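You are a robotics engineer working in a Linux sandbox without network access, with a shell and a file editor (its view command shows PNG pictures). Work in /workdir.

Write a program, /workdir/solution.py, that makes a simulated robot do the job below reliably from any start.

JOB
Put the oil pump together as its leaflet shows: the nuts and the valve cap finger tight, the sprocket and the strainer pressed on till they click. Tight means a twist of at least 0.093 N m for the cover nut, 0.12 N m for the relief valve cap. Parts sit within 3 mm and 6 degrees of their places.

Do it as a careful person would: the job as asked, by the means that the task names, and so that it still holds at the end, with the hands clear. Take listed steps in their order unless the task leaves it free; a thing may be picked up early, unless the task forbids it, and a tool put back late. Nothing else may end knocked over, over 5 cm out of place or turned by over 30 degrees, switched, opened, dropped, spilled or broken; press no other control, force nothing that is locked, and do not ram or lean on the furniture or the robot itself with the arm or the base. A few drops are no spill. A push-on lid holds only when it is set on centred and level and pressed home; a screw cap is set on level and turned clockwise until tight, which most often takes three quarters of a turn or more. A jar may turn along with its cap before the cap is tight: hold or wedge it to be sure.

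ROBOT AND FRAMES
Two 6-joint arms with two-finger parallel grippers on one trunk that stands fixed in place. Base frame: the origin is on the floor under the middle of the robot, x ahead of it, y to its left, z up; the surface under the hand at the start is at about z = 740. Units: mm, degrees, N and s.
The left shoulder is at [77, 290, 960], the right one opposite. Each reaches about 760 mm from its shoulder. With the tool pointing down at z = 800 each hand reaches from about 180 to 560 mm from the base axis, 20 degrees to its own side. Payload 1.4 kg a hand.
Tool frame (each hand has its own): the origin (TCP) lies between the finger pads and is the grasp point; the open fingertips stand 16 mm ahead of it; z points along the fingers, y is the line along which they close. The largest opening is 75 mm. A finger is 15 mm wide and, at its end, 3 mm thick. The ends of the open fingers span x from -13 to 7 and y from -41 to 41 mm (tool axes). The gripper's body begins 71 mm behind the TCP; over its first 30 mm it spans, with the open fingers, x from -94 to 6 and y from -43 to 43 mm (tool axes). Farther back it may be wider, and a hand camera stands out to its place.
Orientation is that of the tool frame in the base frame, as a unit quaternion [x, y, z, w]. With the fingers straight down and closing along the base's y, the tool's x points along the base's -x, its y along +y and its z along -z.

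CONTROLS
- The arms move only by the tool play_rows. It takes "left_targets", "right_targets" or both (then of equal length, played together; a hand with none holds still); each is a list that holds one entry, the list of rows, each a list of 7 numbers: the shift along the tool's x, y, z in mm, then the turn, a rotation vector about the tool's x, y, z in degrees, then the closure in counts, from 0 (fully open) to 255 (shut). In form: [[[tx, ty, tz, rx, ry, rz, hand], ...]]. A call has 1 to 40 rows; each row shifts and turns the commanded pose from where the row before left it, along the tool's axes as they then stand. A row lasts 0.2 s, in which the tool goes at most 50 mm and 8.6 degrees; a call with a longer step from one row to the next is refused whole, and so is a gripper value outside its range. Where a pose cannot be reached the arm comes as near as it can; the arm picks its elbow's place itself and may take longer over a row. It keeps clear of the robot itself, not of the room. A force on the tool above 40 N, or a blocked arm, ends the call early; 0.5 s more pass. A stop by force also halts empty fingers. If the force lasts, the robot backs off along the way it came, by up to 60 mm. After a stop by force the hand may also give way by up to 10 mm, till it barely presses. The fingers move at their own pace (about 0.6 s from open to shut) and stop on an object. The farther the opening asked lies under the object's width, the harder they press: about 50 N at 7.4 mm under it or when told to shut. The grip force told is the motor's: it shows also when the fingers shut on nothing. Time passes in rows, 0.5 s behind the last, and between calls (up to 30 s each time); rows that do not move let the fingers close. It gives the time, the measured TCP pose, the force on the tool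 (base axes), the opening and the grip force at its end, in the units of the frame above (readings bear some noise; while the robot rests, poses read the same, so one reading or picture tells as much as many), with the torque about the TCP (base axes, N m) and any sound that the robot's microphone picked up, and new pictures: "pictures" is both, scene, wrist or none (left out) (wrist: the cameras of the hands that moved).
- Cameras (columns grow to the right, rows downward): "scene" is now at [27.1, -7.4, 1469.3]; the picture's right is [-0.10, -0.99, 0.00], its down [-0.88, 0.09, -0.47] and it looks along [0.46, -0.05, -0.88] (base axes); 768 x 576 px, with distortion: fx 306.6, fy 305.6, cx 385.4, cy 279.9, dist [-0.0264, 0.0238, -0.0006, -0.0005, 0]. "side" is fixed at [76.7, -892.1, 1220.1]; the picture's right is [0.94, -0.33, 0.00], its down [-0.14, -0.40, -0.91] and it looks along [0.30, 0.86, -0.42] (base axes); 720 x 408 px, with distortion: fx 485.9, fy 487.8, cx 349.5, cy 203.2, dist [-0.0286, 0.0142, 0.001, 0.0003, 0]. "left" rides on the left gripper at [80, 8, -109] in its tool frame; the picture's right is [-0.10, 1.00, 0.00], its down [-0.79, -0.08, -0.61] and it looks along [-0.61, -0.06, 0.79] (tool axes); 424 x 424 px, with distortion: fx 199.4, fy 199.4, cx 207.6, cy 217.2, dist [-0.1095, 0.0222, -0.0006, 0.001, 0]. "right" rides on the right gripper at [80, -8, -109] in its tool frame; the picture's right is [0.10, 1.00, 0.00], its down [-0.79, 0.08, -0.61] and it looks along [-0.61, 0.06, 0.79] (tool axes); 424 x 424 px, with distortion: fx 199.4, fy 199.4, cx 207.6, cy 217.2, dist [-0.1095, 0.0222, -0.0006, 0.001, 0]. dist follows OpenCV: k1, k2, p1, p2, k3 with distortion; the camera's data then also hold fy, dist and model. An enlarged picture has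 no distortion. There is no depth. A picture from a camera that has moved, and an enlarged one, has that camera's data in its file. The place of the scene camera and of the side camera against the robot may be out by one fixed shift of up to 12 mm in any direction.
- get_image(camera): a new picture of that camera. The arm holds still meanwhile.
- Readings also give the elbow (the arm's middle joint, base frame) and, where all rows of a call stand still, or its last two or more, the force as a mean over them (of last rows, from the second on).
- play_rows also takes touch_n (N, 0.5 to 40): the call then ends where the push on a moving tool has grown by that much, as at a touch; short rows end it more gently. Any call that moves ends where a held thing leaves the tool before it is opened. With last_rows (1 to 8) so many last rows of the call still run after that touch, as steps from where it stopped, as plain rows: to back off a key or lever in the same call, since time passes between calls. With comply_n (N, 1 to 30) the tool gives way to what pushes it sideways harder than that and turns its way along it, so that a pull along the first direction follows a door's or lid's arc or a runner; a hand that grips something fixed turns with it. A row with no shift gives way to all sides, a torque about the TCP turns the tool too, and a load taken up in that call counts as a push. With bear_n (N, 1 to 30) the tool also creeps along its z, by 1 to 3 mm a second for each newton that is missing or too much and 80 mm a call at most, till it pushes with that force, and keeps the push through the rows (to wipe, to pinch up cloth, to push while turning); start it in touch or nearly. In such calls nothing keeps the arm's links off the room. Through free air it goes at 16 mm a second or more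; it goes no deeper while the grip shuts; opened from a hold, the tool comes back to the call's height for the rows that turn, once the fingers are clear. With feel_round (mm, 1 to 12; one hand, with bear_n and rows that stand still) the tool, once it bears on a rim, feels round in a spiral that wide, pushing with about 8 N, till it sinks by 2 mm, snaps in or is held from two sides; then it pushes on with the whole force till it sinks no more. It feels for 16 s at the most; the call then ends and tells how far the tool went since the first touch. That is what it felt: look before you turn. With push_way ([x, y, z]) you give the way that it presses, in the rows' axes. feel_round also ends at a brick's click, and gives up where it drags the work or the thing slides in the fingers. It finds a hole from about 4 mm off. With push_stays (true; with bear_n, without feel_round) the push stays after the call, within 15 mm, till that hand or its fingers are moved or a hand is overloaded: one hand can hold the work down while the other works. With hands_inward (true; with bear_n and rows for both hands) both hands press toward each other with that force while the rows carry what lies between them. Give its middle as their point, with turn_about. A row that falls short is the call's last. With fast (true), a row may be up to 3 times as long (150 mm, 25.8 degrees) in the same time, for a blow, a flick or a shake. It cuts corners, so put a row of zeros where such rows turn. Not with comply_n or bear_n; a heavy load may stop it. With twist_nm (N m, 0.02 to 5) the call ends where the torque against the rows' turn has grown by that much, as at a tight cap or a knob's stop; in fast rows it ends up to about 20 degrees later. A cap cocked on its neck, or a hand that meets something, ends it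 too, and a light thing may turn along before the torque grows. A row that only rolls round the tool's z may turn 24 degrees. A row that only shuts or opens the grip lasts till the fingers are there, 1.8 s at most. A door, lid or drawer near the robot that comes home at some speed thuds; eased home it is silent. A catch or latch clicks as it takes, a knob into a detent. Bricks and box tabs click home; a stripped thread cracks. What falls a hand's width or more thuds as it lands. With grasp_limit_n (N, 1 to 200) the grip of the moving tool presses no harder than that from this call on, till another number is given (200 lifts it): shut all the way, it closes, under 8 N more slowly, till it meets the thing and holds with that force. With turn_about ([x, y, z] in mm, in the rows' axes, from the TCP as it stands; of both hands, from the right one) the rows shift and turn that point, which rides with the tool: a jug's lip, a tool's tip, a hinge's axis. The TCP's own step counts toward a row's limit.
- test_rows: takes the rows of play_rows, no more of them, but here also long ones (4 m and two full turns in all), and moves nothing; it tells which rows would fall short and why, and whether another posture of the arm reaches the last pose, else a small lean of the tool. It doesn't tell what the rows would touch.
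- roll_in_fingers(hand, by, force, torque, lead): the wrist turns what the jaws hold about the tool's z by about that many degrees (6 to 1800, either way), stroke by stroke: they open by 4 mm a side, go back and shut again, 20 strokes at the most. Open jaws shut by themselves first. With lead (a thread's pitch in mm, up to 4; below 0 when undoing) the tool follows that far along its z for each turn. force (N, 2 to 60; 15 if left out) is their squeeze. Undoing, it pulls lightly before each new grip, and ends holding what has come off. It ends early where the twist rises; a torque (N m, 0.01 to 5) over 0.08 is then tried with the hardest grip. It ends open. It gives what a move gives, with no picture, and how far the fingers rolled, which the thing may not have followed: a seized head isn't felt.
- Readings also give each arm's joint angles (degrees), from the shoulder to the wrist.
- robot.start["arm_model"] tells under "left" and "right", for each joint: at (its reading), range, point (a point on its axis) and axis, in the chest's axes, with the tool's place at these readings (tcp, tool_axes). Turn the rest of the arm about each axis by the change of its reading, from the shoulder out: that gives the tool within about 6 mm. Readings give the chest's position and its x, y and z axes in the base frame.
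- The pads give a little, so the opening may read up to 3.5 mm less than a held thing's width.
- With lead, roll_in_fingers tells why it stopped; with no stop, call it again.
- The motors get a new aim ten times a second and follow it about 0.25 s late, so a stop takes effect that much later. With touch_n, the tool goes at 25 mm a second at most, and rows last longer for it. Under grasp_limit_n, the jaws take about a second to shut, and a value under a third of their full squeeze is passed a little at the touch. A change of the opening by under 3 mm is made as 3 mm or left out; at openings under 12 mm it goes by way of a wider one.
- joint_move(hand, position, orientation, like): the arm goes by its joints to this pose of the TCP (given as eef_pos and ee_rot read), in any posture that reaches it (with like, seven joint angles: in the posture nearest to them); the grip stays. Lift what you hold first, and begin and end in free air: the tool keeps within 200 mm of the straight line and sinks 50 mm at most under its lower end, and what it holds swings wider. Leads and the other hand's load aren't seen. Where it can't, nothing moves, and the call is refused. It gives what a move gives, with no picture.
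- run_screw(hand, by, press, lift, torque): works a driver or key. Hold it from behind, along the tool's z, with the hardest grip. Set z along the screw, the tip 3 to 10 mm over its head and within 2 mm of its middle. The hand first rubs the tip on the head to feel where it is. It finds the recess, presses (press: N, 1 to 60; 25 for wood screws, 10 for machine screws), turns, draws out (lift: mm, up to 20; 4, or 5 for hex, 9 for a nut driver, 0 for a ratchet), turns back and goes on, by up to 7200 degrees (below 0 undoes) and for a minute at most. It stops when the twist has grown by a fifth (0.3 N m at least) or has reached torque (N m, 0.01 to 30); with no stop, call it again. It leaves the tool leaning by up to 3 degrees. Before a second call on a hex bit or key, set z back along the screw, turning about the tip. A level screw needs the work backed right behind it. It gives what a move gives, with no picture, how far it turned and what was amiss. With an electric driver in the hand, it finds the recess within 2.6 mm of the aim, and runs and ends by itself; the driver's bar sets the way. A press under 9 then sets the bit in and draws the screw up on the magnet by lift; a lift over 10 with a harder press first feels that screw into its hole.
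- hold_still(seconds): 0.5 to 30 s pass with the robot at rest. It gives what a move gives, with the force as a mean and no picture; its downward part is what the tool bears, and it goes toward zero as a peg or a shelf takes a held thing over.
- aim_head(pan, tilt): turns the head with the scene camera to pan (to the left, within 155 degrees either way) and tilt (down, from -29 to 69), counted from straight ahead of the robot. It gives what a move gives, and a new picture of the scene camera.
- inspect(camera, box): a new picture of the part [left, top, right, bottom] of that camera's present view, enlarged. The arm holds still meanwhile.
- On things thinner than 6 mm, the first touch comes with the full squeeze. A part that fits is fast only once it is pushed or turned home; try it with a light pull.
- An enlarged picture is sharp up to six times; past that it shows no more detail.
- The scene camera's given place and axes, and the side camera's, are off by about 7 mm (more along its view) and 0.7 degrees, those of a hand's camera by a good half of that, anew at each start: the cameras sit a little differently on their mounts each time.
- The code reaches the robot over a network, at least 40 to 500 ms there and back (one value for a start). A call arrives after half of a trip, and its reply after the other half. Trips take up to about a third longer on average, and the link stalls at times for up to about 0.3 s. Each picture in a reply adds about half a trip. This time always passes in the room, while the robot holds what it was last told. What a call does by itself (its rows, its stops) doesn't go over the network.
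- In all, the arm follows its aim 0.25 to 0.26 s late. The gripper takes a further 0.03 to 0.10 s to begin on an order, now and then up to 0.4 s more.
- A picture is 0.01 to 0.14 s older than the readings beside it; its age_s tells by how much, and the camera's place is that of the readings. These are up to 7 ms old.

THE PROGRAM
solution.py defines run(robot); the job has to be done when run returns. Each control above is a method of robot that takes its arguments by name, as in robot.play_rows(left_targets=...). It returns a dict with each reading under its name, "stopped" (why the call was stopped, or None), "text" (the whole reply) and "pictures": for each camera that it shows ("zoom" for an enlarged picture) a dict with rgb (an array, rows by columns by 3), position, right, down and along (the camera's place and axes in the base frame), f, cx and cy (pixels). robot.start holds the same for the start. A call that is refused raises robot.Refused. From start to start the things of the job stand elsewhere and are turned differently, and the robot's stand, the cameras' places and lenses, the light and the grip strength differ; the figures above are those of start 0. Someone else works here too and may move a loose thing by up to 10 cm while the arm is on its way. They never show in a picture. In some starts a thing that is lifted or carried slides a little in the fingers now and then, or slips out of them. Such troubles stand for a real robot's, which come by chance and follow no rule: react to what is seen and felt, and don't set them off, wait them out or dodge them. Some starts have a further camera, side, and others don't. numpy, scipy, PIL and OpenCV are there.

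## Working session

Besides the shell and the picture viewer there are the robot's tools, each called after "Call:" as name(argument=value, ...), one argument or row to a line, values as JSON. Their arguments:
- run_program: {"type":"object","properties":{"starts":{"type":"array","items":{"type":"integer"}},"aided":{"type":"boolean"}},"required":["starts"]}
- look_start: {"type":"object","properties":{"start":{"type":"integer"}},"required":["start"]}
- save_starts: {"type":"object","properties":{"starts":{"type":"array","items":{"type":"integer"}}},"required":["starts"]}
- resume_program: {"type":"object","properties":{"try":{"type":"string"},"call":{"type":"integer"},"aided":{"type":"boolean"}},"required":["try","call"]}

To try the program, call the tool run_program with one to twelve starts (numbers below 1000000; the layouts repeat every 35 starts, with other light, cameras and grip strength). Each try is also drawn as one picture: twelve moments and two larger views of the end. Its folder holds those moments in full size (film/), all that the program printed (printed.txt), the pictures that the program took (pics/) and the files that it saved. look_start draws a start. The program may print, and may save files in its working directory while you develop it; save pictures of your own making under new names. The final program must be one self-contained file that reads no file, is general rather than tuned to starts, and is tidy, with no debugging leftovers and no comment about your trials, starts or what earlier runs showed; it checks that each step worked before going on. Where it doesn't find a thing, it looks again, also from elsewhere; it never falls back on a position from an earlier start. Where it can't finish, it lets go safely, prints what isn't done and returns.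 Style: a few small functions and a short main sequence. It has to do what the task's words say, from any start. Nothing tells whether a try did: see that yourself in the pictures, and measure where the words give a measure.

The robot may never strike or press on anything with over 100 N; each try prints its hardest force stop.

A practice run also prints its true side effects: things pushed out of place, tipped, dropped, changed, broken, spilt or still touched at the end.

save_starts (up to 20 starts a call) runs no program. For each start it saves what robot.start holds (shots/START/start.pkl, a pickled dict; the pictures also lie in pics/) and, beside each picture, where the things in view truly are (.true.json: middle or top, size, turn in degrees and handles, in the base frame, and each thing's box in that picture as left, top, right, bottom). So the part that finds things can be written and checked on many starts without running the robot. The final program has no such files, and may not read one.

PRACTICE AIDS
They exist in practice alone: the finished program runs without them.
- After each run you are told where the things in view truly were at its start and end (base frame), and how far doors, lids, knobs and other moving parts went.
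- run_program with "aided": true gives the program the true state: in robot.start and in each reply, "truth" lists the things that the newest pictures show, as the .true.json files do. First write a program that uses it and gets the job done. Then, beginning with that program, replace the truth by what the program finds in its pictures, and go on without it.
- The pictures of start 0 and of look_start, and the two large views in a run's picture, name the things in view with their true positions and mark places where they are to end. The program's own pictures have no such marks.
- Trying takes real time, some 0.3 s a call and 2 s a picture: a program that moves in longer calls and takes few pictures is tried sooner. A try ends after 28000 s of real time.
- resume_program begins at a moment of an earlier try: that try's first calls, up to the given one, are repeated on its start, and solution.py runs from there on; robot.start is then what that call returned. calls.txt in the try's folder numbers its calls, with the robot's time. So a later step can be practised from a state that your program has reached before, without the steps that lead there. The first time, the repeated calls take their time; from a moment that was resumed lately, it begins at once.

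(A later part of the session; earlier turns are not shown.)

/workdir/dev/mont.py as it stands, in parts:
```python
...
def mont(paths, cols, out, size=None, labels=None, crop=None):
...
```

```bash
cd /workdir; cat src/10_geom.py src/20_shapes.py src/25_parts.py
```

```text
"""Puts the oil pump together in the order of its leaflet.

Every part is found by fitting the edges of its model to camera pictures.  The arms are
calibrated on the pump body first; each grasp and each insertion is then aligned by the
hand's own camera, and checked afterwards.  Units: mm, degrees, N.  Poses are 4x4 frames.
"""
from dataclasses import dataclass, field
from itertools import product

import cv2
import numpy as np
from numpy.linalg import inv, norm
from scipy.optimize import least_squares
from scipy.spatial.transform import Rotation

TABLE_Z = 740.0
UP = np.array([0.0, 0.0, 1.0])


class Trouble(Exception):
    """A step did not work out; the message says which and how."""


# ---------------------------------------------------------------- frames

def frame(p=(0, 0, 0), turn=(0, 0, 0)):
    """A frame from a place and a rotation vector or matrix."""
    T = np.eye(4)
    T[:3, 3] = p
    T[:3, :3] = turn if np.ndim(turn) == 2 else cv2.Rodrigues(np.radians(np.array(turn, float)))[0]
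    return T


def spin(axis, angle):
    """Frames that turn about axis 0, 1 or 2; angle may be an array."""
    a = np.radians(angle)
    T = np.tile(np.eye(4), np.shape(a) + (1, 1))
    i, j = (axis + 1) % 3, (axis + 2) % 3
    T[..., i, i] = T[..., j, j] = np.cos(a)
    T[..., j, i] = np.sin(a)
    T[..., i, j] = -np.sin(a)
    return T


def apply(T, points):
    return np.asarray(points, float) @ T[:3, :3].T + T[:3, 3]


def twist(T):
    """The shift and the rotation vector of a frame, as six numbers."""
    return np.r_[T[:3, 3], Rotation.from_matrix(T[:3, :3]).as_rotvec(degrees=True)]


def raised(T, height):
    return frame((0, 0, height)) @ T


def turned_about(T, point, turn):
    return frame(point, turn) @ frame(-np.asarray(point)) @ T


def yaw_of(T):
    return np.degrees(np.arctan2(T[1, 0], T[0, 0]))


def tilt_of(T):
    return np.degrees(np.arccos(np.clip(T[2, 2], -1, 1)))


def wrap(angle, period=360):
    return (angle + period / 2) % period - period / 2


def unit(v):
    return v / norm(v, axis=-1, keepdims=True)


# ---------------------------------------------------------------- shapes

def disc(r, x=0, y=0, n=24):
    a = np.arange(n) * 2 * np.pi / n
    return np.c_[x + r * np.cos(a), y + r * np.sin(a)]


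def hexagon(across):
    return disc(across / np.sqrt(3), n=6)


def box(x0, x1, y0, y1):
    return np.array([(x1, y1), (x0, y1), (x0, y0), (x1, y0)], float)


def oblong(length, width, r, n=6):
    centres = box(r - length / 2, length / 2 - r, r - width / 2, width / 2 - r)
    quarters = [np.radians(np.linspace(0, 90, n) + 90 * k) for k in range(4)]
    return np.vstack([c + r * np.c_[np.cos(a), np.sin(a)] for c, a in zip(centres, quarters)])


def toothed(count, flank):
    """A wheel's outline; flank lists (radius, half width) from a tooth's root to its tip."""
    tooth = np.array([(r, -w) for r, w in flank] + flank[::-1])
    return np.vstack([tooth @ spin(2, 360 * k / count)[:2, :2].T for k in range(count)])


@dataclass
class Prism:
    """An outline with holes between two heights.  top, foot and mouth give the chamfers
    at the outline's ends and the holes' upper ends; None leaves that edge out."""
    z0: float
    z1: float
    outline: np.ndarray
    top: float = 0
    foot: float = 0
    holes: tuple = ()
    mouth: float = 0

    def __post_init__(self):
        loops = [self.outline] + [hole[::-1] for hole in self.holes]
        self.loops = [loop[norm(loop - np.roll(loop, 1, 0), axis=1) > 0.05] for loop in loops]
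        self.sides = np.vstack([np.c_[loop, np.roll(loop, -1, 0) - loop] for loop in self.loops])

    def blocks(self, points, eye):
        """Which of the points this prism hides from the eye."""
        ray = eye - points
        ends = (np.array([[self.z0 + 0.05], [self.z1 - 0.05]]) - points[:, 2]) / (ray[:, 2] + 1e-9)
        near, far = np.maximum(ends.min(0), 0), np.minimum(ends.max(0), 1)
        k = np.flatnonzero(near < far)
        x, y, dx, dy = self.sides.T
        x, y, rx, ry = x - points[k, :1], y - points[k, 1:2], ray[k, :1], ray[k, 1:2]
        det = rx * dy - ry * dx + 1e-12
        along_side, along_ray = (x * ry - y * rx) / det, (x * dy - y * dx) / det
        crossed = (along_side >= 0) & (along_side < 1)
        before = (crossed & (along_ray < near[k, None])).sum(1)
        hidden = np.zeros(len(points), bool)
        hidden[k] = (before % 2 == 1) | ((crossed & (along_ray < far[k, None])).sum(1) > before)
        return hidden

    def edges(self):
        """Yields (start, end, step off the surface, normals of a smooth edge's two faces)."""
        for k, loop in enumerate(self.loops):
            top, foot = (self.mouth, None if self.foot is None else 0) if k else (self.top, self.foot)
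            normal = unit(np.roll(loop, -1, 0) - loop)[:, ::-1] * (1, -1)
            before = np.roll(normal, 1, 0)
            bend = (normal * before).sum(1)
            mitre = (normal + before) / (1 + bend[:, None])
            rings = [] if top is None else [(self.z1, top)] + [(self.z1 - top, 0)] * (top > 0)
            rings += [] if foot is None else [(self.z0, foot)] + [(self.z0 + foot, 0)] * (foot > 0)
            for z, inset in rings:
                ring = np.c_[loop - mitre * inset, np.full(len(loop), z)]
                for a, b, n in zip(ring, np.roll(ring, -1, 0), normal):
                    yield a, b, (*n * (inset + 0.1), 0), (0, 0, 0, 0)
            for p, m, n0, n1, smooth in zip(loop, mitre, before, normal, bend > 0.6):
                yield ((*p, self.z0 + (foot or 0)), (*p, self.z1 - (top or 0)), (*m * 0.1, 0),
                       np.r_[n0, n1] * smooth)


def blocked(prisms, T, points, eye):
    """Which points are hidden from the eye by prisms that stand at T."""
    points, eye = apply(inv(T), points), apply(inv(T), eye)
    return np.any([prism.blocks(points, eye) for prism in prisms], axis=0)


class Shape:
    """Prisms and loose wires, with points spread along their edges."""

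    def __init__(self, prisms=(), wires=(), step=1.5):
        self.prisms = list(prisms)
        edges = [edge for prism in prisms for edge in prism.edges()]
        edges += [(a, b, (0, 0, 0), (0, 0, 0, 0)) for wire in wires for a, b in zip(wire, wire[1:])]
        start, end, off, faces = (np.array(column, float) for column in zip(*edges))
        counts = np.maximum(1, np.round(norm(end - start, axis=1) / step)).astype(int)
        edge = np.repeat(np.arange(len(edges)), counts)
        part = np.concatenate([(np.arange(n) + 0.5) / n for n in counts])
        self.points = start[edge] + part[:, None] * (end - start)[edge]
        self.tangents, self.off, self.faces = unit(end - start)[edge], off[edge], faces[edge]
        self.middle = (self.points.min(0) + self.points.max(0)) / 2
        self.size = 2 * norm(self.points - self.middle, axis=1).max()

    def seen(self, T, eye, most=None):
        """Indices of the edge points that show from the eye when the shape stands at T."""
        eye = apply(inv(T), eye)
        ray = (eye - self.points)[:, :2]
        k = np.flatnonzero((ray * self.faces[:, :2]).sum(1) * (ray * self.faces[:, 2:]).sum(1) <= 0)
        if most and len(k) > most:
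            k = k[np.linspace(0, len(k) - 1, most).astype(int)]
        for prism in self.prisms:
            k = k[~prism.blocks(self.points[k] + self.off[k], eye)]
        return k


STUDS = ((47, 0), (-46, 30), (-46, -30))
DRIVE_X, IDLER_X, VALVE_X, SOCKET_X = -16, 16, 94, -92
FLOOR_Z, DECK_Z, STUD_Z, VALVE_Z, SOCKET_Z = 26.3, 51.0, 68.2, 72.0, 52.0
CASING = oblong(116, 84, 10)

BODY = Shape([
    Prism(0, 11.2, box(-124.85, 124.85, -59.85, 59.85), foot=None),
    Prism(11.2, FLOOR_Z, CASING, top=None),
    Prism(FLOOR_Z, DECK_Z, CASING, foot=None, holes=[oblong(73, 41, 20.5, 9)]),
    Prism(FLOOR_Z, 51.3, disc(4.7, IDLER_X, n=16), top=0.8),
    Prism(11.2, VALVE_Z, disc(16.9, VALVE_X, n=32), holes=[disc(8.2, VALVE_X)], mouth=1.55),
    Prism(11.2, SOCKET_Z, disc(16.9, SOCKET_X, n=32), holes=[disc(9.2, SOCKET_X)], mouth=1.55),
    *(Prism(DECK_Z, STUD_Z, disc(3.9, *stud, n=16), top=0.8, foot=None) for stud in STUDS)], step=2.5)
```

```bash
cd /workdir; cat src/30_view.py src/40_arm.py dev/build.py dev/d_collect.py dev/mont.py
```

```text
# ---------------------------------------------------------------- pictures

class View:
    """A picture, its camera's frame and the solids, as (prisms, frame), that stand in the way."""

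    def __init__(self, picture, camera=None, screens=()):
        self.rgb = picture["rgb"]
        axes = np.c_[picture["right"], picture["down"], picture["along"]]
        given = frame(picture["position"], Rotation.from_matrix(axes).as_matrix())
        self.camera = given if camera is None else camera
        self.focal = np.array([picture["f"], picture.get("fy", picture["f"])])
        self.centre = np.array([picture["cx"], picture["cy"]])
        self.dist = picture.get("dist")
        self.extent = np.array(self.rgb.shape[1::-1])
        self.screens = list(screens)
        level = cv2.GaussianBlur(np.log(self.rgb.astype(np.float32) + 20), (0, 0), 0.8)
        self.slope = [cv2.Sobel(level, cv2.CV_32F, *order) / 8 for order in ((1, 0), (0, 1))]
        self.maps = {}

    @property
    def eye(self):
        return self.camera[:3, 3]

    def pixels(self, points):
        local = (np.asarray(points) - self.eye) @ self.camera[:3, :3]
        flat = local[..., :2] / np.maximum(local[..., 2:], 1)
        if self.dist is not None:
            square = np.minimum((flat ** 2).sum(-1, keepdims=True), 3)
            flat = flat * (1 + self.dist[0] * square + self.dist[1] * square ** 2)
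        return flat * self.focal + self.centre

    def rays(self, pixels):
        flat = bent = (np.asarray(pixels) - self.centre) / self.focal
        for _ in range(0 if self.dist is None else 6):
            square = (flat ** 2).sum(-1, keepdims=True)
            flat = bent / (1 + self.dist[0] * square + self.dist[1] * square ** 2)
        return unit(np.concatenate([flat, np.ones_like(flat[..., :1])], -1) @ self.camera[:3, :3].T)

    def on_level(self, pixels, z):
        rays = self.rays(pixels)
        return self.eye + rays * (z - self.eye[2]) / np.minimum(rays[..., 2:], -1e-3)

    def scale(self, point):
        """Pixels per millimetre at a point."""
        return self.focal[0] / max((point - self.eye) @ self.camera[:3, 2], 1)

    def inside(self, pixels, border=3):
        return ((pixels >= border) & (pixels < self.extent - border)).all(-1)

    def trace(self, shape, T, most=900):
        """The shape's edge points in sight: their model places, pixels and normals in the picture."""
        k = shape.seen(T, self.eye, most)
        points = apply(T, shape.points[k])
        pixels = self.pixels(points)
        shown = self.inside(pixels)
        for prisms, stand in self.screens:
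            shown[shown] = ~blocked(prisms, stand, points[shown], self.eye)
        k, points, pixels = k[shown], points[shown], pixels[shown]
        along = self.pixels(points + 0.1 * shape.tangents[k] @ T[:3, :3].T) - pixels
        return shape.points[k], pixels, unit(along[:, ::-1] * (1, -1) + 1e-12)

    def edges_near(self, pixels, normals, reach):
        """For each pixel, the offset along its normal to the likeliest edge, and that edge's strength."""
        steps = np.arange(-np.ceil(2 * reach) - 1, np.ceil(2 * reach) + 2) / 2
        lines = (pixels[:, None] + steps[:, None] * normals[:, None]).astype(np.float32)
        gx, gy = (cv2.remap(slope, lines, None, cv2.INTER_CUBIC) for slope in self.slope)
        nx, ny = normals.T.astype(np.float32)[:, :, None, None]
        across, along = norm(gx * nx + gy * ny, axis=2), norm(gx * ny - gy * nx, axis=2)
        left, mid, right = across[:, :-2], across[:, 1:-1], across[:, 2:]
        strength = edginess(mid, along[:, 1:-1]) * ((mid >= left) & (mid > right))
        best = np.arange(len(pixels)), (strength / (1 + (1.5 * steps[1:-1] / reach) ** 2)).argmax(1)
        bulge = np.minimum(left[best] - 2 * mid[best] + right[best], -1e-9)
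        return steps[1:-1][best[1]] + np.clip((left[best] - right[best]) / bulge / 4, -0.5, 0.5), strength[best]

    def edge_maps(self, shrink):
        """Widened edge strength for eight directions, at a reduced size."""
        if shrink not in self.maps:
            gx, gy = (cv2.resize(slope, None, fx=1 / shrink, fy=1 / shrink, interpolation=cv2.INTER_AREA)
                      * np.float32(np.sqrt(shrink)) for slope in self.slope)
            parts = [norm(gx * np.float32(np.cos(a)) + gy * np.float32(np.sin(a)), axis=2)
                     for a in np.arange(8) * np.pi / 8]
            maps = [edginess(parts[k], parts[(k + 4) % 8]) for k in range(8)]
            self.maps[shrink] = [cv2.GaussianBlur(cv2.dilate(m, np.ones((2, 2))), (0, 0), 0.8) for m in maps]
        return self.maps[shrink]

    def slide(self, shape, T, reach, level=True):
        """Slides the shape over the picture by up to reach mm to where it meets the most edges.
        Returns (score, frame); it keeps its height if level, else it swings about the camera."""
        middle = apply(T, shape.middle)
        scale = self.scale(middle)
        shrink = int(np.clip(round(min(scale * shape.size / 45, 4)), 1, 4))
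        _, pixels, normals = self.trace(shape, T, 220)
        if len(pixels) < 12:
            return 0.0, T
        maps, r = self.edge_maps(shrink), int(reach * scale / shrink) + 1
        height, width = maps[0].shape
        votes = np.zeros((2 * r + 1, 2 * r + 1), np.float32)
        ways = np.round(np.arctan2(normals[:, 1], normals[:, 0]) * 8 / np.pi).astype(int) % 8
        for (x, y), way in zip(((pixels + 0.5) / shrink + 0.5).astype(int).tolist(), ways.tolist()):
            x0, x1, y0, y1 = max(x - r, 0), min(x + r + 1, width), max(y - r, 0), min(y + r + 1, height)
            votes[y0 - y + r:y1 - y + r, x0 - x + r:x1 - x + r] += maps[way][y0:y1, x0:x1]
        shift = (np.array(np.unravel_index(votes.argmax(), votes.shape))[::-1] - r) * shrink
        target = self.pixels(middle) + shift
        ray = self.rays(target)
        if level and ray[2] < -0.35:
            T = frame(self.on_level(target, middle[2]) - middle) @ T
        else:
            T = turned_about(T, self.eye, np.degrees(np.cross(unit(middle - self.eye), ray)))
        return float(votes.max() / len(pixels)), T

    def fit(self, shape, T, slack, axes=np.eye(3), reach=5.0, prior=None):
        """Draws the shape's edges onto the picture's.  slack is how far the shape may stray from
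        the prior (or T) along and about the axes.  Returns (share of edges found, frame)."""
        prior = T if prior is None else prior
        pivot = frame(apply(prior, shape.middle), axes)
        stray = twist(inv(pivot) @ T @ inv(prior) @ pivot)
        stiffness = 1 / np.square(slack)
        score = 0.0
        for reach in np.maximum(reach * np.array([1, 0.8, 0.6, 0.45, 0.35, 0.25, 0]), 1.5):
            model, pixels, normals = self.trace(shape, T)
            if len(model) < 12:
                return 0.0, T
            offsets, strength = self.edges_near(pixels, normals, reach)

            def misses(x):
                moved = pivot @ frame(x[:3], x[3:]) @ inv(pivot) @ prior
                return ((self.pixels(apply(moved, model)) - pixels) * normals).sum(1) - offsets

            miss = misses(stray)
            slopes = np.stack([misses(stray + 0.01 * e) - miss for e in np.eye(6)], 1) / 0.01
            for _ in range(3):
                weight = strength / (1 + (miss / (0.4 * reach)) ** 2) ** 1.5 * min(1, 150 / len(miss))
                weighted = slopes.T * weight / (reach / 2) ** 2
                step = -np.linalg.solve(weighted @ slopes + np.diag(stiffness), weighted @ miss + stiffness * stray)
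                stray, miss = stray + step, miss + slopes @ step
            T = pivot @ frame(stray[:3], stray[3:]) @ inv(pivot) @ prior
            score = float(np.mean(strength * (abs(miss) < 1)))
        return score, T

    def locate(self, shape, guesses, reach, slack, axes=np.eye(3), level=True, keep=3):
        """The best fit, as (score, frame), that grows out of one of the guessed frames."""
        slid = sorted((self.slide(shape, T, reach, level) for T in guesses), key=lambda found: -found[0])
        return max((self.fit(shape, T, slack, axes) for _, T in slid[:keep]), key=lambda found: found[0])


def edginess(across, along):
    """Edge strength, 0 to 1, from the picture's slope across an edge and along it."""
    strength = np.maximum(across - 1.5 * along, 0)
    return strength / (strength + 0.02)


# ---------------------------------------------------------------- arms

LINKS = [(2, (20, 0, 0)), (1, (0, 0, 264)), (1, (-60, 0, 245)), (1, (0, 0, 74)), (0, (0, 0, 0)), (2, (44, 0, 166.3))]
LOWEST, HIGHEST = np.array([-140, -80, 28, -86, -84, -114]), np.array([140, 112, 168, 86, 84, 114])
FRICTION = np.array([0.22, 0.4, 0.42, 0.35, 0.3, 0.3])


def forward(q):
    """The tool's frame, from the arm's foot, at these joint angles."""
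    T = np.eye(4)
    for angle, (axis, link) in zip(np.moveaxis(np.asarray(q, float), -1, 0), LINKS):
        T = T @ spin(axis, angle) @ frame(link)
    return T


def backward(T):
    """The joint angles that give these tool frames; NaN where they are out of reach."""
    wrist = T[..., :3, 3] - T[..., :3, :3] @ LINKS[5][1]
    yaw = np.degrees(np.arctan2(wrist[..., 1], wrist[..., 0]))
    M = spin(2, -yaw) @ T
    pitch = np.arctan2(M[..., 0, 2], M[..., 2, 2]) % (2 * np.pi)
    sway, roll = -np.arcsin(M[..., 1, 2].clip(-1, 1)), np.arctan2(M[..., 1, 0], M[..., 1, 1])
    x = np.hypot(wrist[..., 0], wrist[..., 1]) - 20 - 74 * np.sin(pitch)
    z = wrist[..., 2] - 74 * np.cos(pitch)
    upper, fore = 264, np.hypot(60, 245)
    cosine = (x * x + z * z - upper ** 2 - fore ** 2) / (2 * upper * fore)
    bend = np.arccos(np.where(abs(cosine) <= 1, cosine, np.nan))
    shoulder = np.arctan2(x, z) - np.arctan2(fore * np.sin(bend), upper + fore * np.cos(bend))
    elbow = bend + np.arctan2(60, 245)
    return np.stack([yaw, *np.degrees([shoulder, elbow, pitch - shoulder - elbow, sway, roll])], -1)


def leeway(q):
    """How many degrees the joints keep from their limits; negative or NaN beyond them."""
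    return np.minimum(q - LOWEST, HIGHEST - q).min(-1)


def gripper(width):
    """The hand as prisms in the tool frame, at an opening."""
    steps = [(8, 16, -14, 5), (-2, 8, -24, 7), (-12, -2, -34, 9), (-30, -12, -52, 16), (-52, -30, -85, 25)]
    fingers = [Prism(z0, z1, box(back, 7, *sorted((s * width / 2, s * (width / 2 + thick)))))
               for z0, z1, back, thick in steps for s in (1, -1)]
    half = max(43, width / 2 + 27)
    return fingers + [Prism(-92, -52, box(-100, 9, -half, half)), Prism(-200, -92, disc(31, -44, n=12))]


import sys,glob
main=sys.argv[1] if len(sys.argv)>1 else None
fs=[f for f in sorted(glob.glob('/workdir/src/[0-8]*.py'))]
lib=''.join(open(f).read() for f in fs)
open('/workdir/dev/lib.py','w').write(lib)
if main!='lib':
    src=lib+(open('/workdir/src/90_main.py').read() if glob.glob('/workdir/src/90_main.py') else '')
    if main: src+=''.join('\n'+open('/workdir/dev/'+m).read() for m in sys.argv[1:])
    compile(src,'solution.py','exec'); open('/workdir/solution.py','w').write(src)
import pickle
def run(robot):
    LOG=[]
    def keep(pic): return {**pic,'rgb':cv2.imencode('.png',pic['rgb'])[1]}
    class A:
        def __init__(s,name):
            s.name=name;s.side=1 if name=='left' else -1;s.foot=frame((60,300*s.side,960));s.note(robot.start);s.cmd=s.q.copy();s.g=0
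        def note(s,r):
            s.q=backward(inv(s.foot)@frame(r[s.name+'_eef_pos'],Rotation.from_quat(r[s.name+'_ee_rot']).as_matrix()));s.w=r[s.name+'_grip_width']
        def go(s,q):
            n=1
            while True:
                T=forward(np.linspace(s.cmd,q,n+1));rows=np.array([twist(inv(a)@b) for a,b in zip(T,T[1:])])
                if norm(rows[:,:3],axis=1).max()<48 and norm(rows[:,3:],axis=1).max()<8.4: break
                n+=1
            rows=[[*map(float,r),s.g] for r in rows]+[[0]*6+[s.g]]
            for i in range(0,len(rows),40):
                r=robot.play_rows(**{s.name+'_targets':[rows[i:i+40]]})
                if r['stopped']: print('stopped',r['stopped'])
            s.cmd=np.array(q,float);s.note(r)
        def cam(s): return s.foot@forward(s.q)@s.mount()
        def mount(s): return frame((80.1,7.85*s.side,-109.2),Rotation.from_matrix(np.c_[(-.0976*s.side,.9952,0),(-.787,-.0772*s.side,-.612),(-.609,-.0597*s.side,.791)]).as_matrix())
        def zoom(s,tag,P,w,**k):
            v=View(robot.start['pictures'][s.name],s.cam());c=np.clip(v.pixels(np.array(P,float)),w/2,424-w/2)
            r=robot.inspect(camera=s.name,box=[float(x) for x in (*(c-w/2),*(c+w/2))])
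            LOG.append(dict(tag=tag,hand=s.name,q=s.q.copy(),cmd=s.cmd.copy(),w=s.w,pic=keep(r['pictures']['zoom']),**k))
        def park(s): s.go([40*s.side,-22,112,86,0,0])
    arms=[A('left'),A('right')]
    for a in arms: a.park()
    r=robot.aim_head(pan=0,tilt=60);base=View(r['pictures']['scene'])
    TT={(t['name'],*t['centre']):t for t in robot.start['truth']+r['truth'] if 'size' in t}
    TT=list(TT.values())
    LOG.append(dict(tag='base',pic=keep(r['pictures']['scene']),truth=TT))
    def szoom(tag,P,f,**k):
        size=base.extent*base.focal[0]/f;c=np.clip(base.pixels(np.array(P,float)),size/2,base.extent-size/2)
        r=robot.inspect(camera='scene',box=[float(np.clip(x,0,m)) for x,m in zip((*(c-size/2),*(c+size/2)),(768,576)*2)])
        LOG.append(dict(tag=tag,pic=keep(r['pictures']['zoom']),**k))
    for x in (300,600):
        for y in (-660,-330,0,330,600): szoom('tile',(x,y,750),1300)
    body=[t for t in TT if t['name']=='oil pump body'][0];B=np.array(body['centre'])
    szoom('sbody',B,1800)
    rng=np.random.default_rng(int(B[0]))
    for a in arms:
        home=np.array([-10*a.side,15,90,75,0,0]);a.go(home)
        a.zoom('fing',apply(a.foot@forward(a.q),(0,0,5)),140)
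        def views(P,n,dist,zmin,rollx):
            N=4000
            R=spin(2,rng.uniform(-180,180,N))@spin(1,180-rng.uniform(-30,40,N))@spin(0,rng.uniform(-rollx,rollx,N))
            ax=R[:,:3,:3]@unit(np.array([-.42,0,.9]));d=rng.uniform(*dist,N)
            cam=P-ax*d[:,None];R[:,:3,3]=cam-R[:,:3,:3]@[80,0,-109]
            q=backward(inv(a.foot)@R);p=R[:,:3,3]
            ok=(leeway(q)>3)&(p[:,2]>zmin)&((p+R[:,:3,:3]@[-100,0,-100])[:,0]<620)&(p[:,0]<600)&(cam[:,2]>zmin)&(np.minimum(p[:,0],cam[:,0])>200)&(abs(p[:,1])<480)
            q=q[ok];d=d[ok]
            if not len(q): return []
            out=[q[d.argmin()]]
            while len(out)<n: out.append(q[(np.min([norm((q-o)*[2,2,2,1,1,.6],axis=1) for o in out],0)-.3*d).argmax()])
            return sorted(out,key=lambda q:q[5])
        for q in views(B,7,(240,420),875,20):
            a.go(q);a.zoom('body',B,float(np.clip(270*200/norm(B-a.cam()[:3,3]),130,240)))
        mine=[t for t in TT if t['centre'][1]*a.side>0 and t['name'] not in('oil pump body','oil pump leaflet')]
        mine=[t for t in mine if t['tilt'] and 'strainer' not in t['name']]+[mine[i] for i in rng.permutation(len(mine))[:3]]
        for t in mine:
            P=np.array(t['centre'])
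            for q in views(P,2,(170,300),845,0):
                a.go(home);a.go(q);a.zoom('part',P,float(np.clip((max(t['size'])*1.3+50)*200/norm(P-a.cam()[:3,3]),71,300)),thing=t)
        a.go(home);a.park()
    pickle.dump(LOG,open('log.pkl','wb'))
import sys
from PIL import Image, ImageDraw
def mont(paths, cols, out, size=None, labels=None, crop=None):
    ims=[Image.open(p).convert('RGB') if isinstance(p,str) else (Image.fromarray(p) if not isinstance(p,Image.Image) else p) for p in paths]
    if crop: ims=[i.crop(crop) for i in ims]
    if size: ims=[i.resize(size,Image.LANCZOS) for i in ims]
    w=max(i.width for i in ims);h=max(i.height for i in ims)
    rows=(len(ims)+cols-1)//cols
    W=Image.new('RGB',(w*cols,h*rows))
    for k,i in enumerate(ims):
        W.paste(i,(k%cols*w,k//cols*h))
        if labels: ImageDraw.Draw(W).text((k%cols*w+3,k//cols*h+3),str(labels[k]),fill=(255,255,0))
    W.save(out)
if __name__=='__main__':
    cols=int(sys.argv[1]); sz=None if sys.argv[2]=='-' else tuple(map(int,sys.argv[2].split('x')))
    mont(sys.argv[3:],cols,'/workdir/dev/v.png',sz,[p.split('/')[-1] for p in sys.argv[3:]])
```

```bash
cd /workdir; export OPENBLAS_NUM_THREADS=1; cat > dev/showlog.py <<'E'
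import sys,pickle,cv2,numpy as np
sys.path.insert(0,'/workdir/dev')
from mont import mont
def load(p):
    L=pickle.load(open(p,'rb'))
    for e in L:
        if 'pic' in e and e['pic']['rgb'].ndim<3: e['pic']['rgb']=cv2.imdecode(e['pic']['rgb'],1)
    return L
if __name__=='__main__':
    L=load(sys.argv[1]); tags=sys.argv[2].split(',')
    E=[e for e in L if e['tag'] in tags]
    print(len(E))
    mont([e['pic']['rgb'] for e in E],int(sys.argv[3]),'/workdir/dev/v.png',tuple(map(int,sys.argv[4].split('x'))),[e['tag']+' '+e.get('hand','')+' '+e.get('thing',{}).get('name','') for e in E])
E
python3 dev/showlog.py runs/007_start2/log.pkl base,tile,sbody 4 400x300; cp dev/v.png dev/v1.png; python3 dev/showlog.py runs/007_start2/log.pkl fing,body,part 8 212x212; ls -la runs/007_start2 | head; du -sh runs
```

```text
12
30
total 15024
drwxr-xr-x  4 agent agent     4096 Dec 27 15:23 .
drwxr-xr-x 13 agent agent     4096 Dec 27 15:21 ..
-rw-r--r--  1 agent agent     1756 Jan  1  1970 calls.txt
drwxr-xr-x  2 agent agent     4096 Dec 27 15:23 film
-rw-r--r--  1 agent agent  1177239 Jan  1  1970 film.png
-rw-r--r--  1 agent agent 14157005 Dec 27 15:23 log.pkl
drwxr-xr-x  2 agent agent     4096 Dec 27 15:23 pics
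-rw-r--r--  1 agent agent        0 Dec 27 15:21 printed.txt
-rw-r--r--  1 agent agent    22930 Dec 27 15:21 solution.py
455M	runs
```

View /workdir/dev/v1.png

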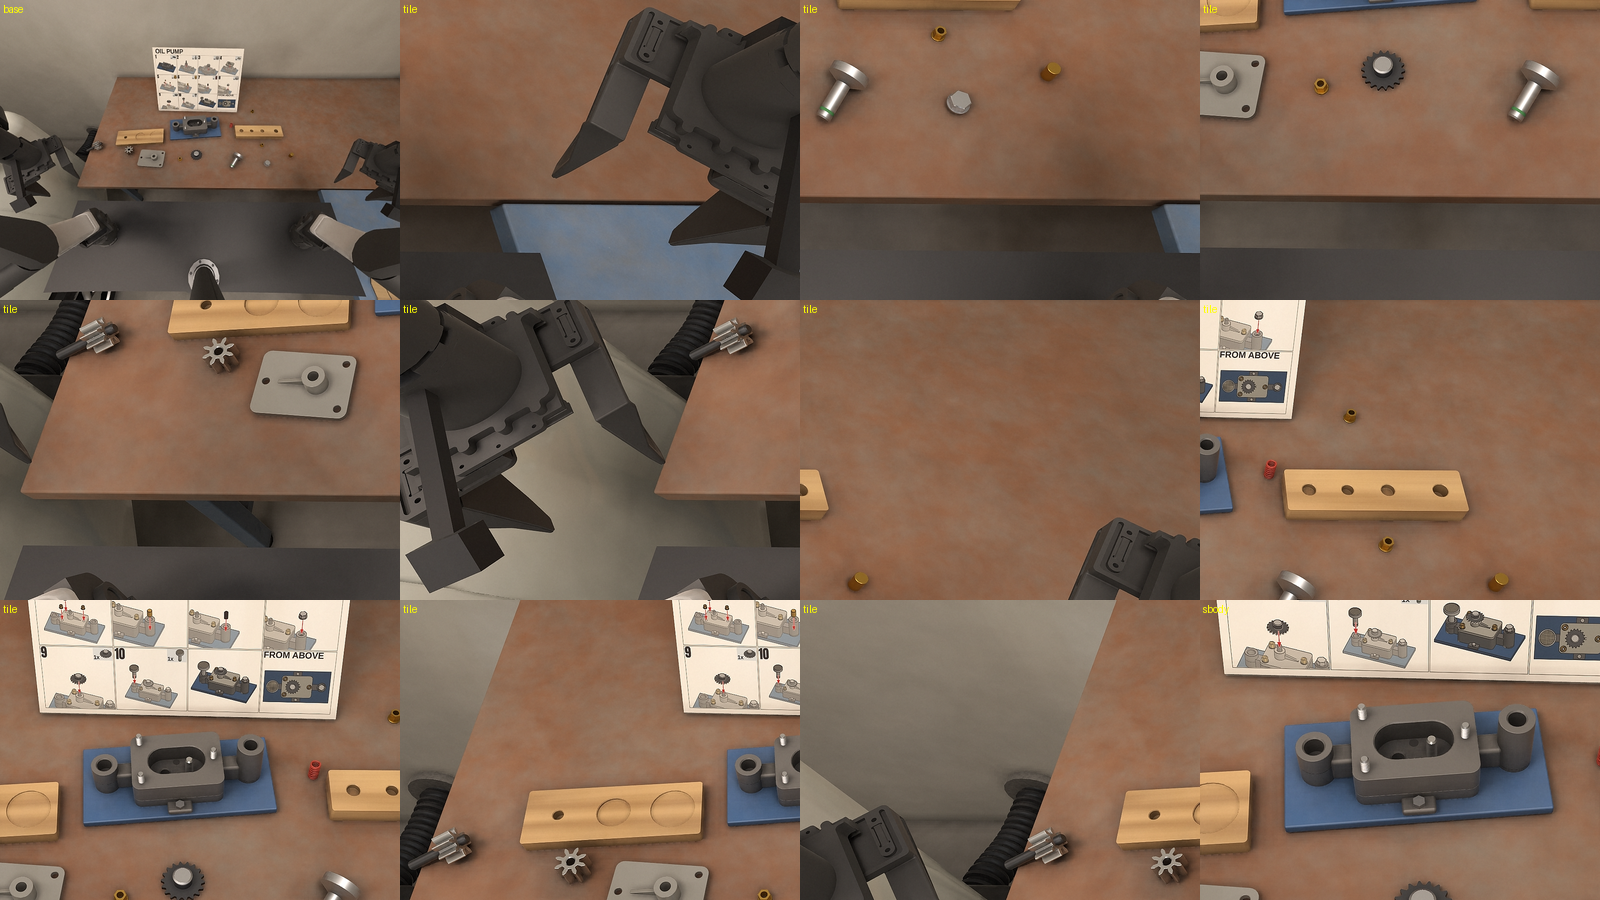

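View /workdir/dev/v.png

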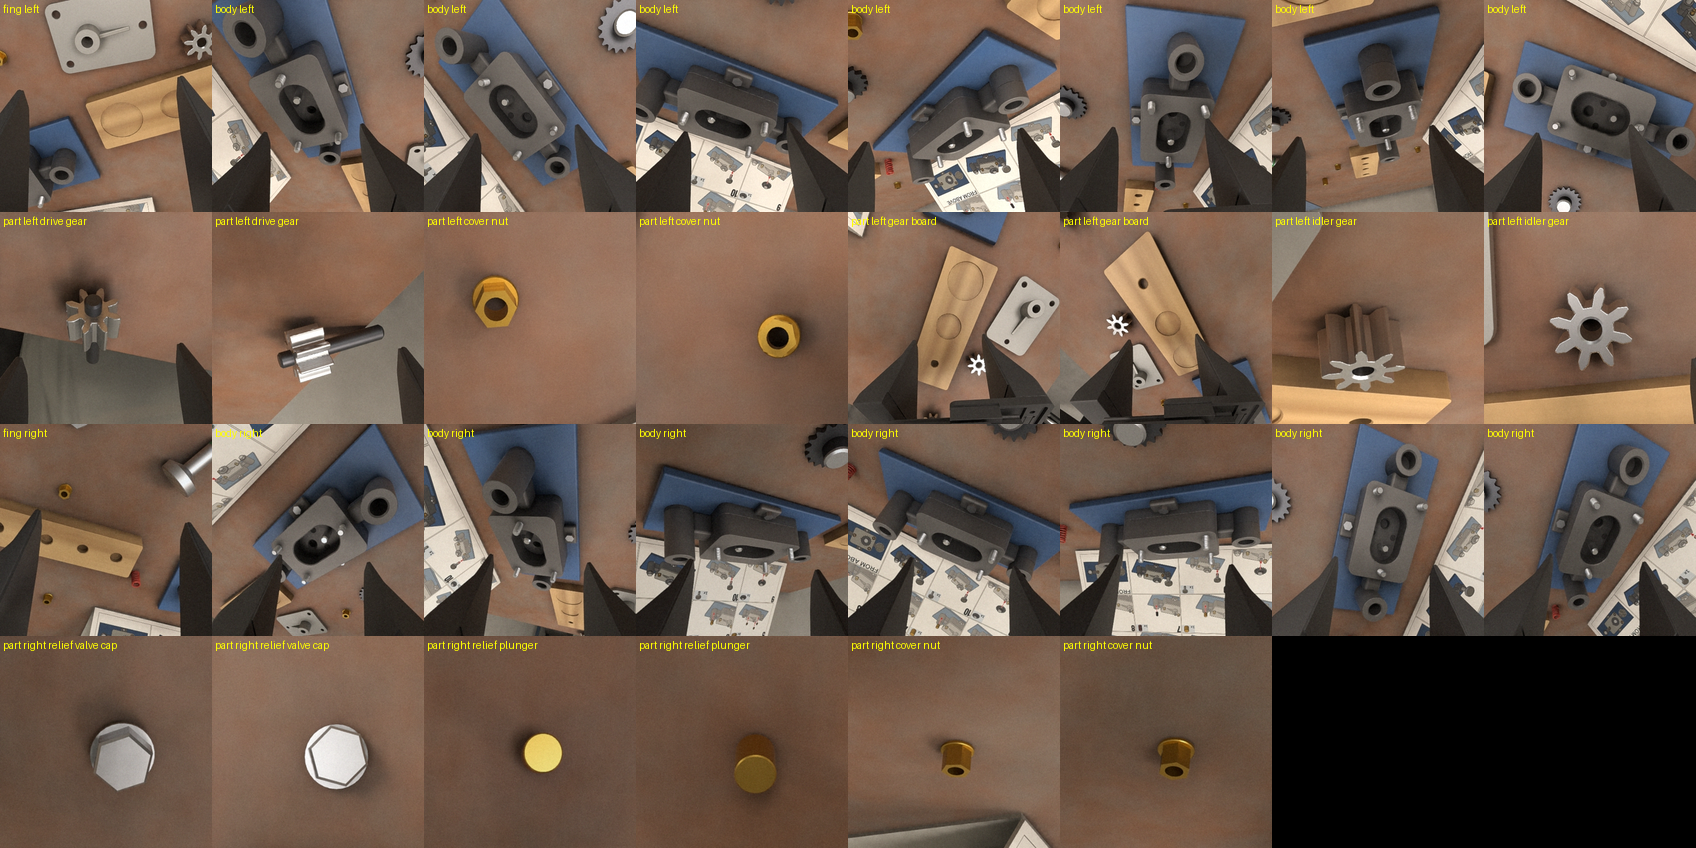

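```bash
df -h /workdir /tmp; cat /workdir/runs/007_start2/calls.txt | tail -5
```

```text
Filesystem      Size  Used Avail Use% Mounted on
/dev/vda        252G  2.1G   80G   3% /
/dev/vda        252G  2.1G   80G   3% /
88 139.7 s play_rows
89 141.7 s play_rows
90 141.8 s inspect
91 143.8 s play_rows
92 146.0 s play_rows
```

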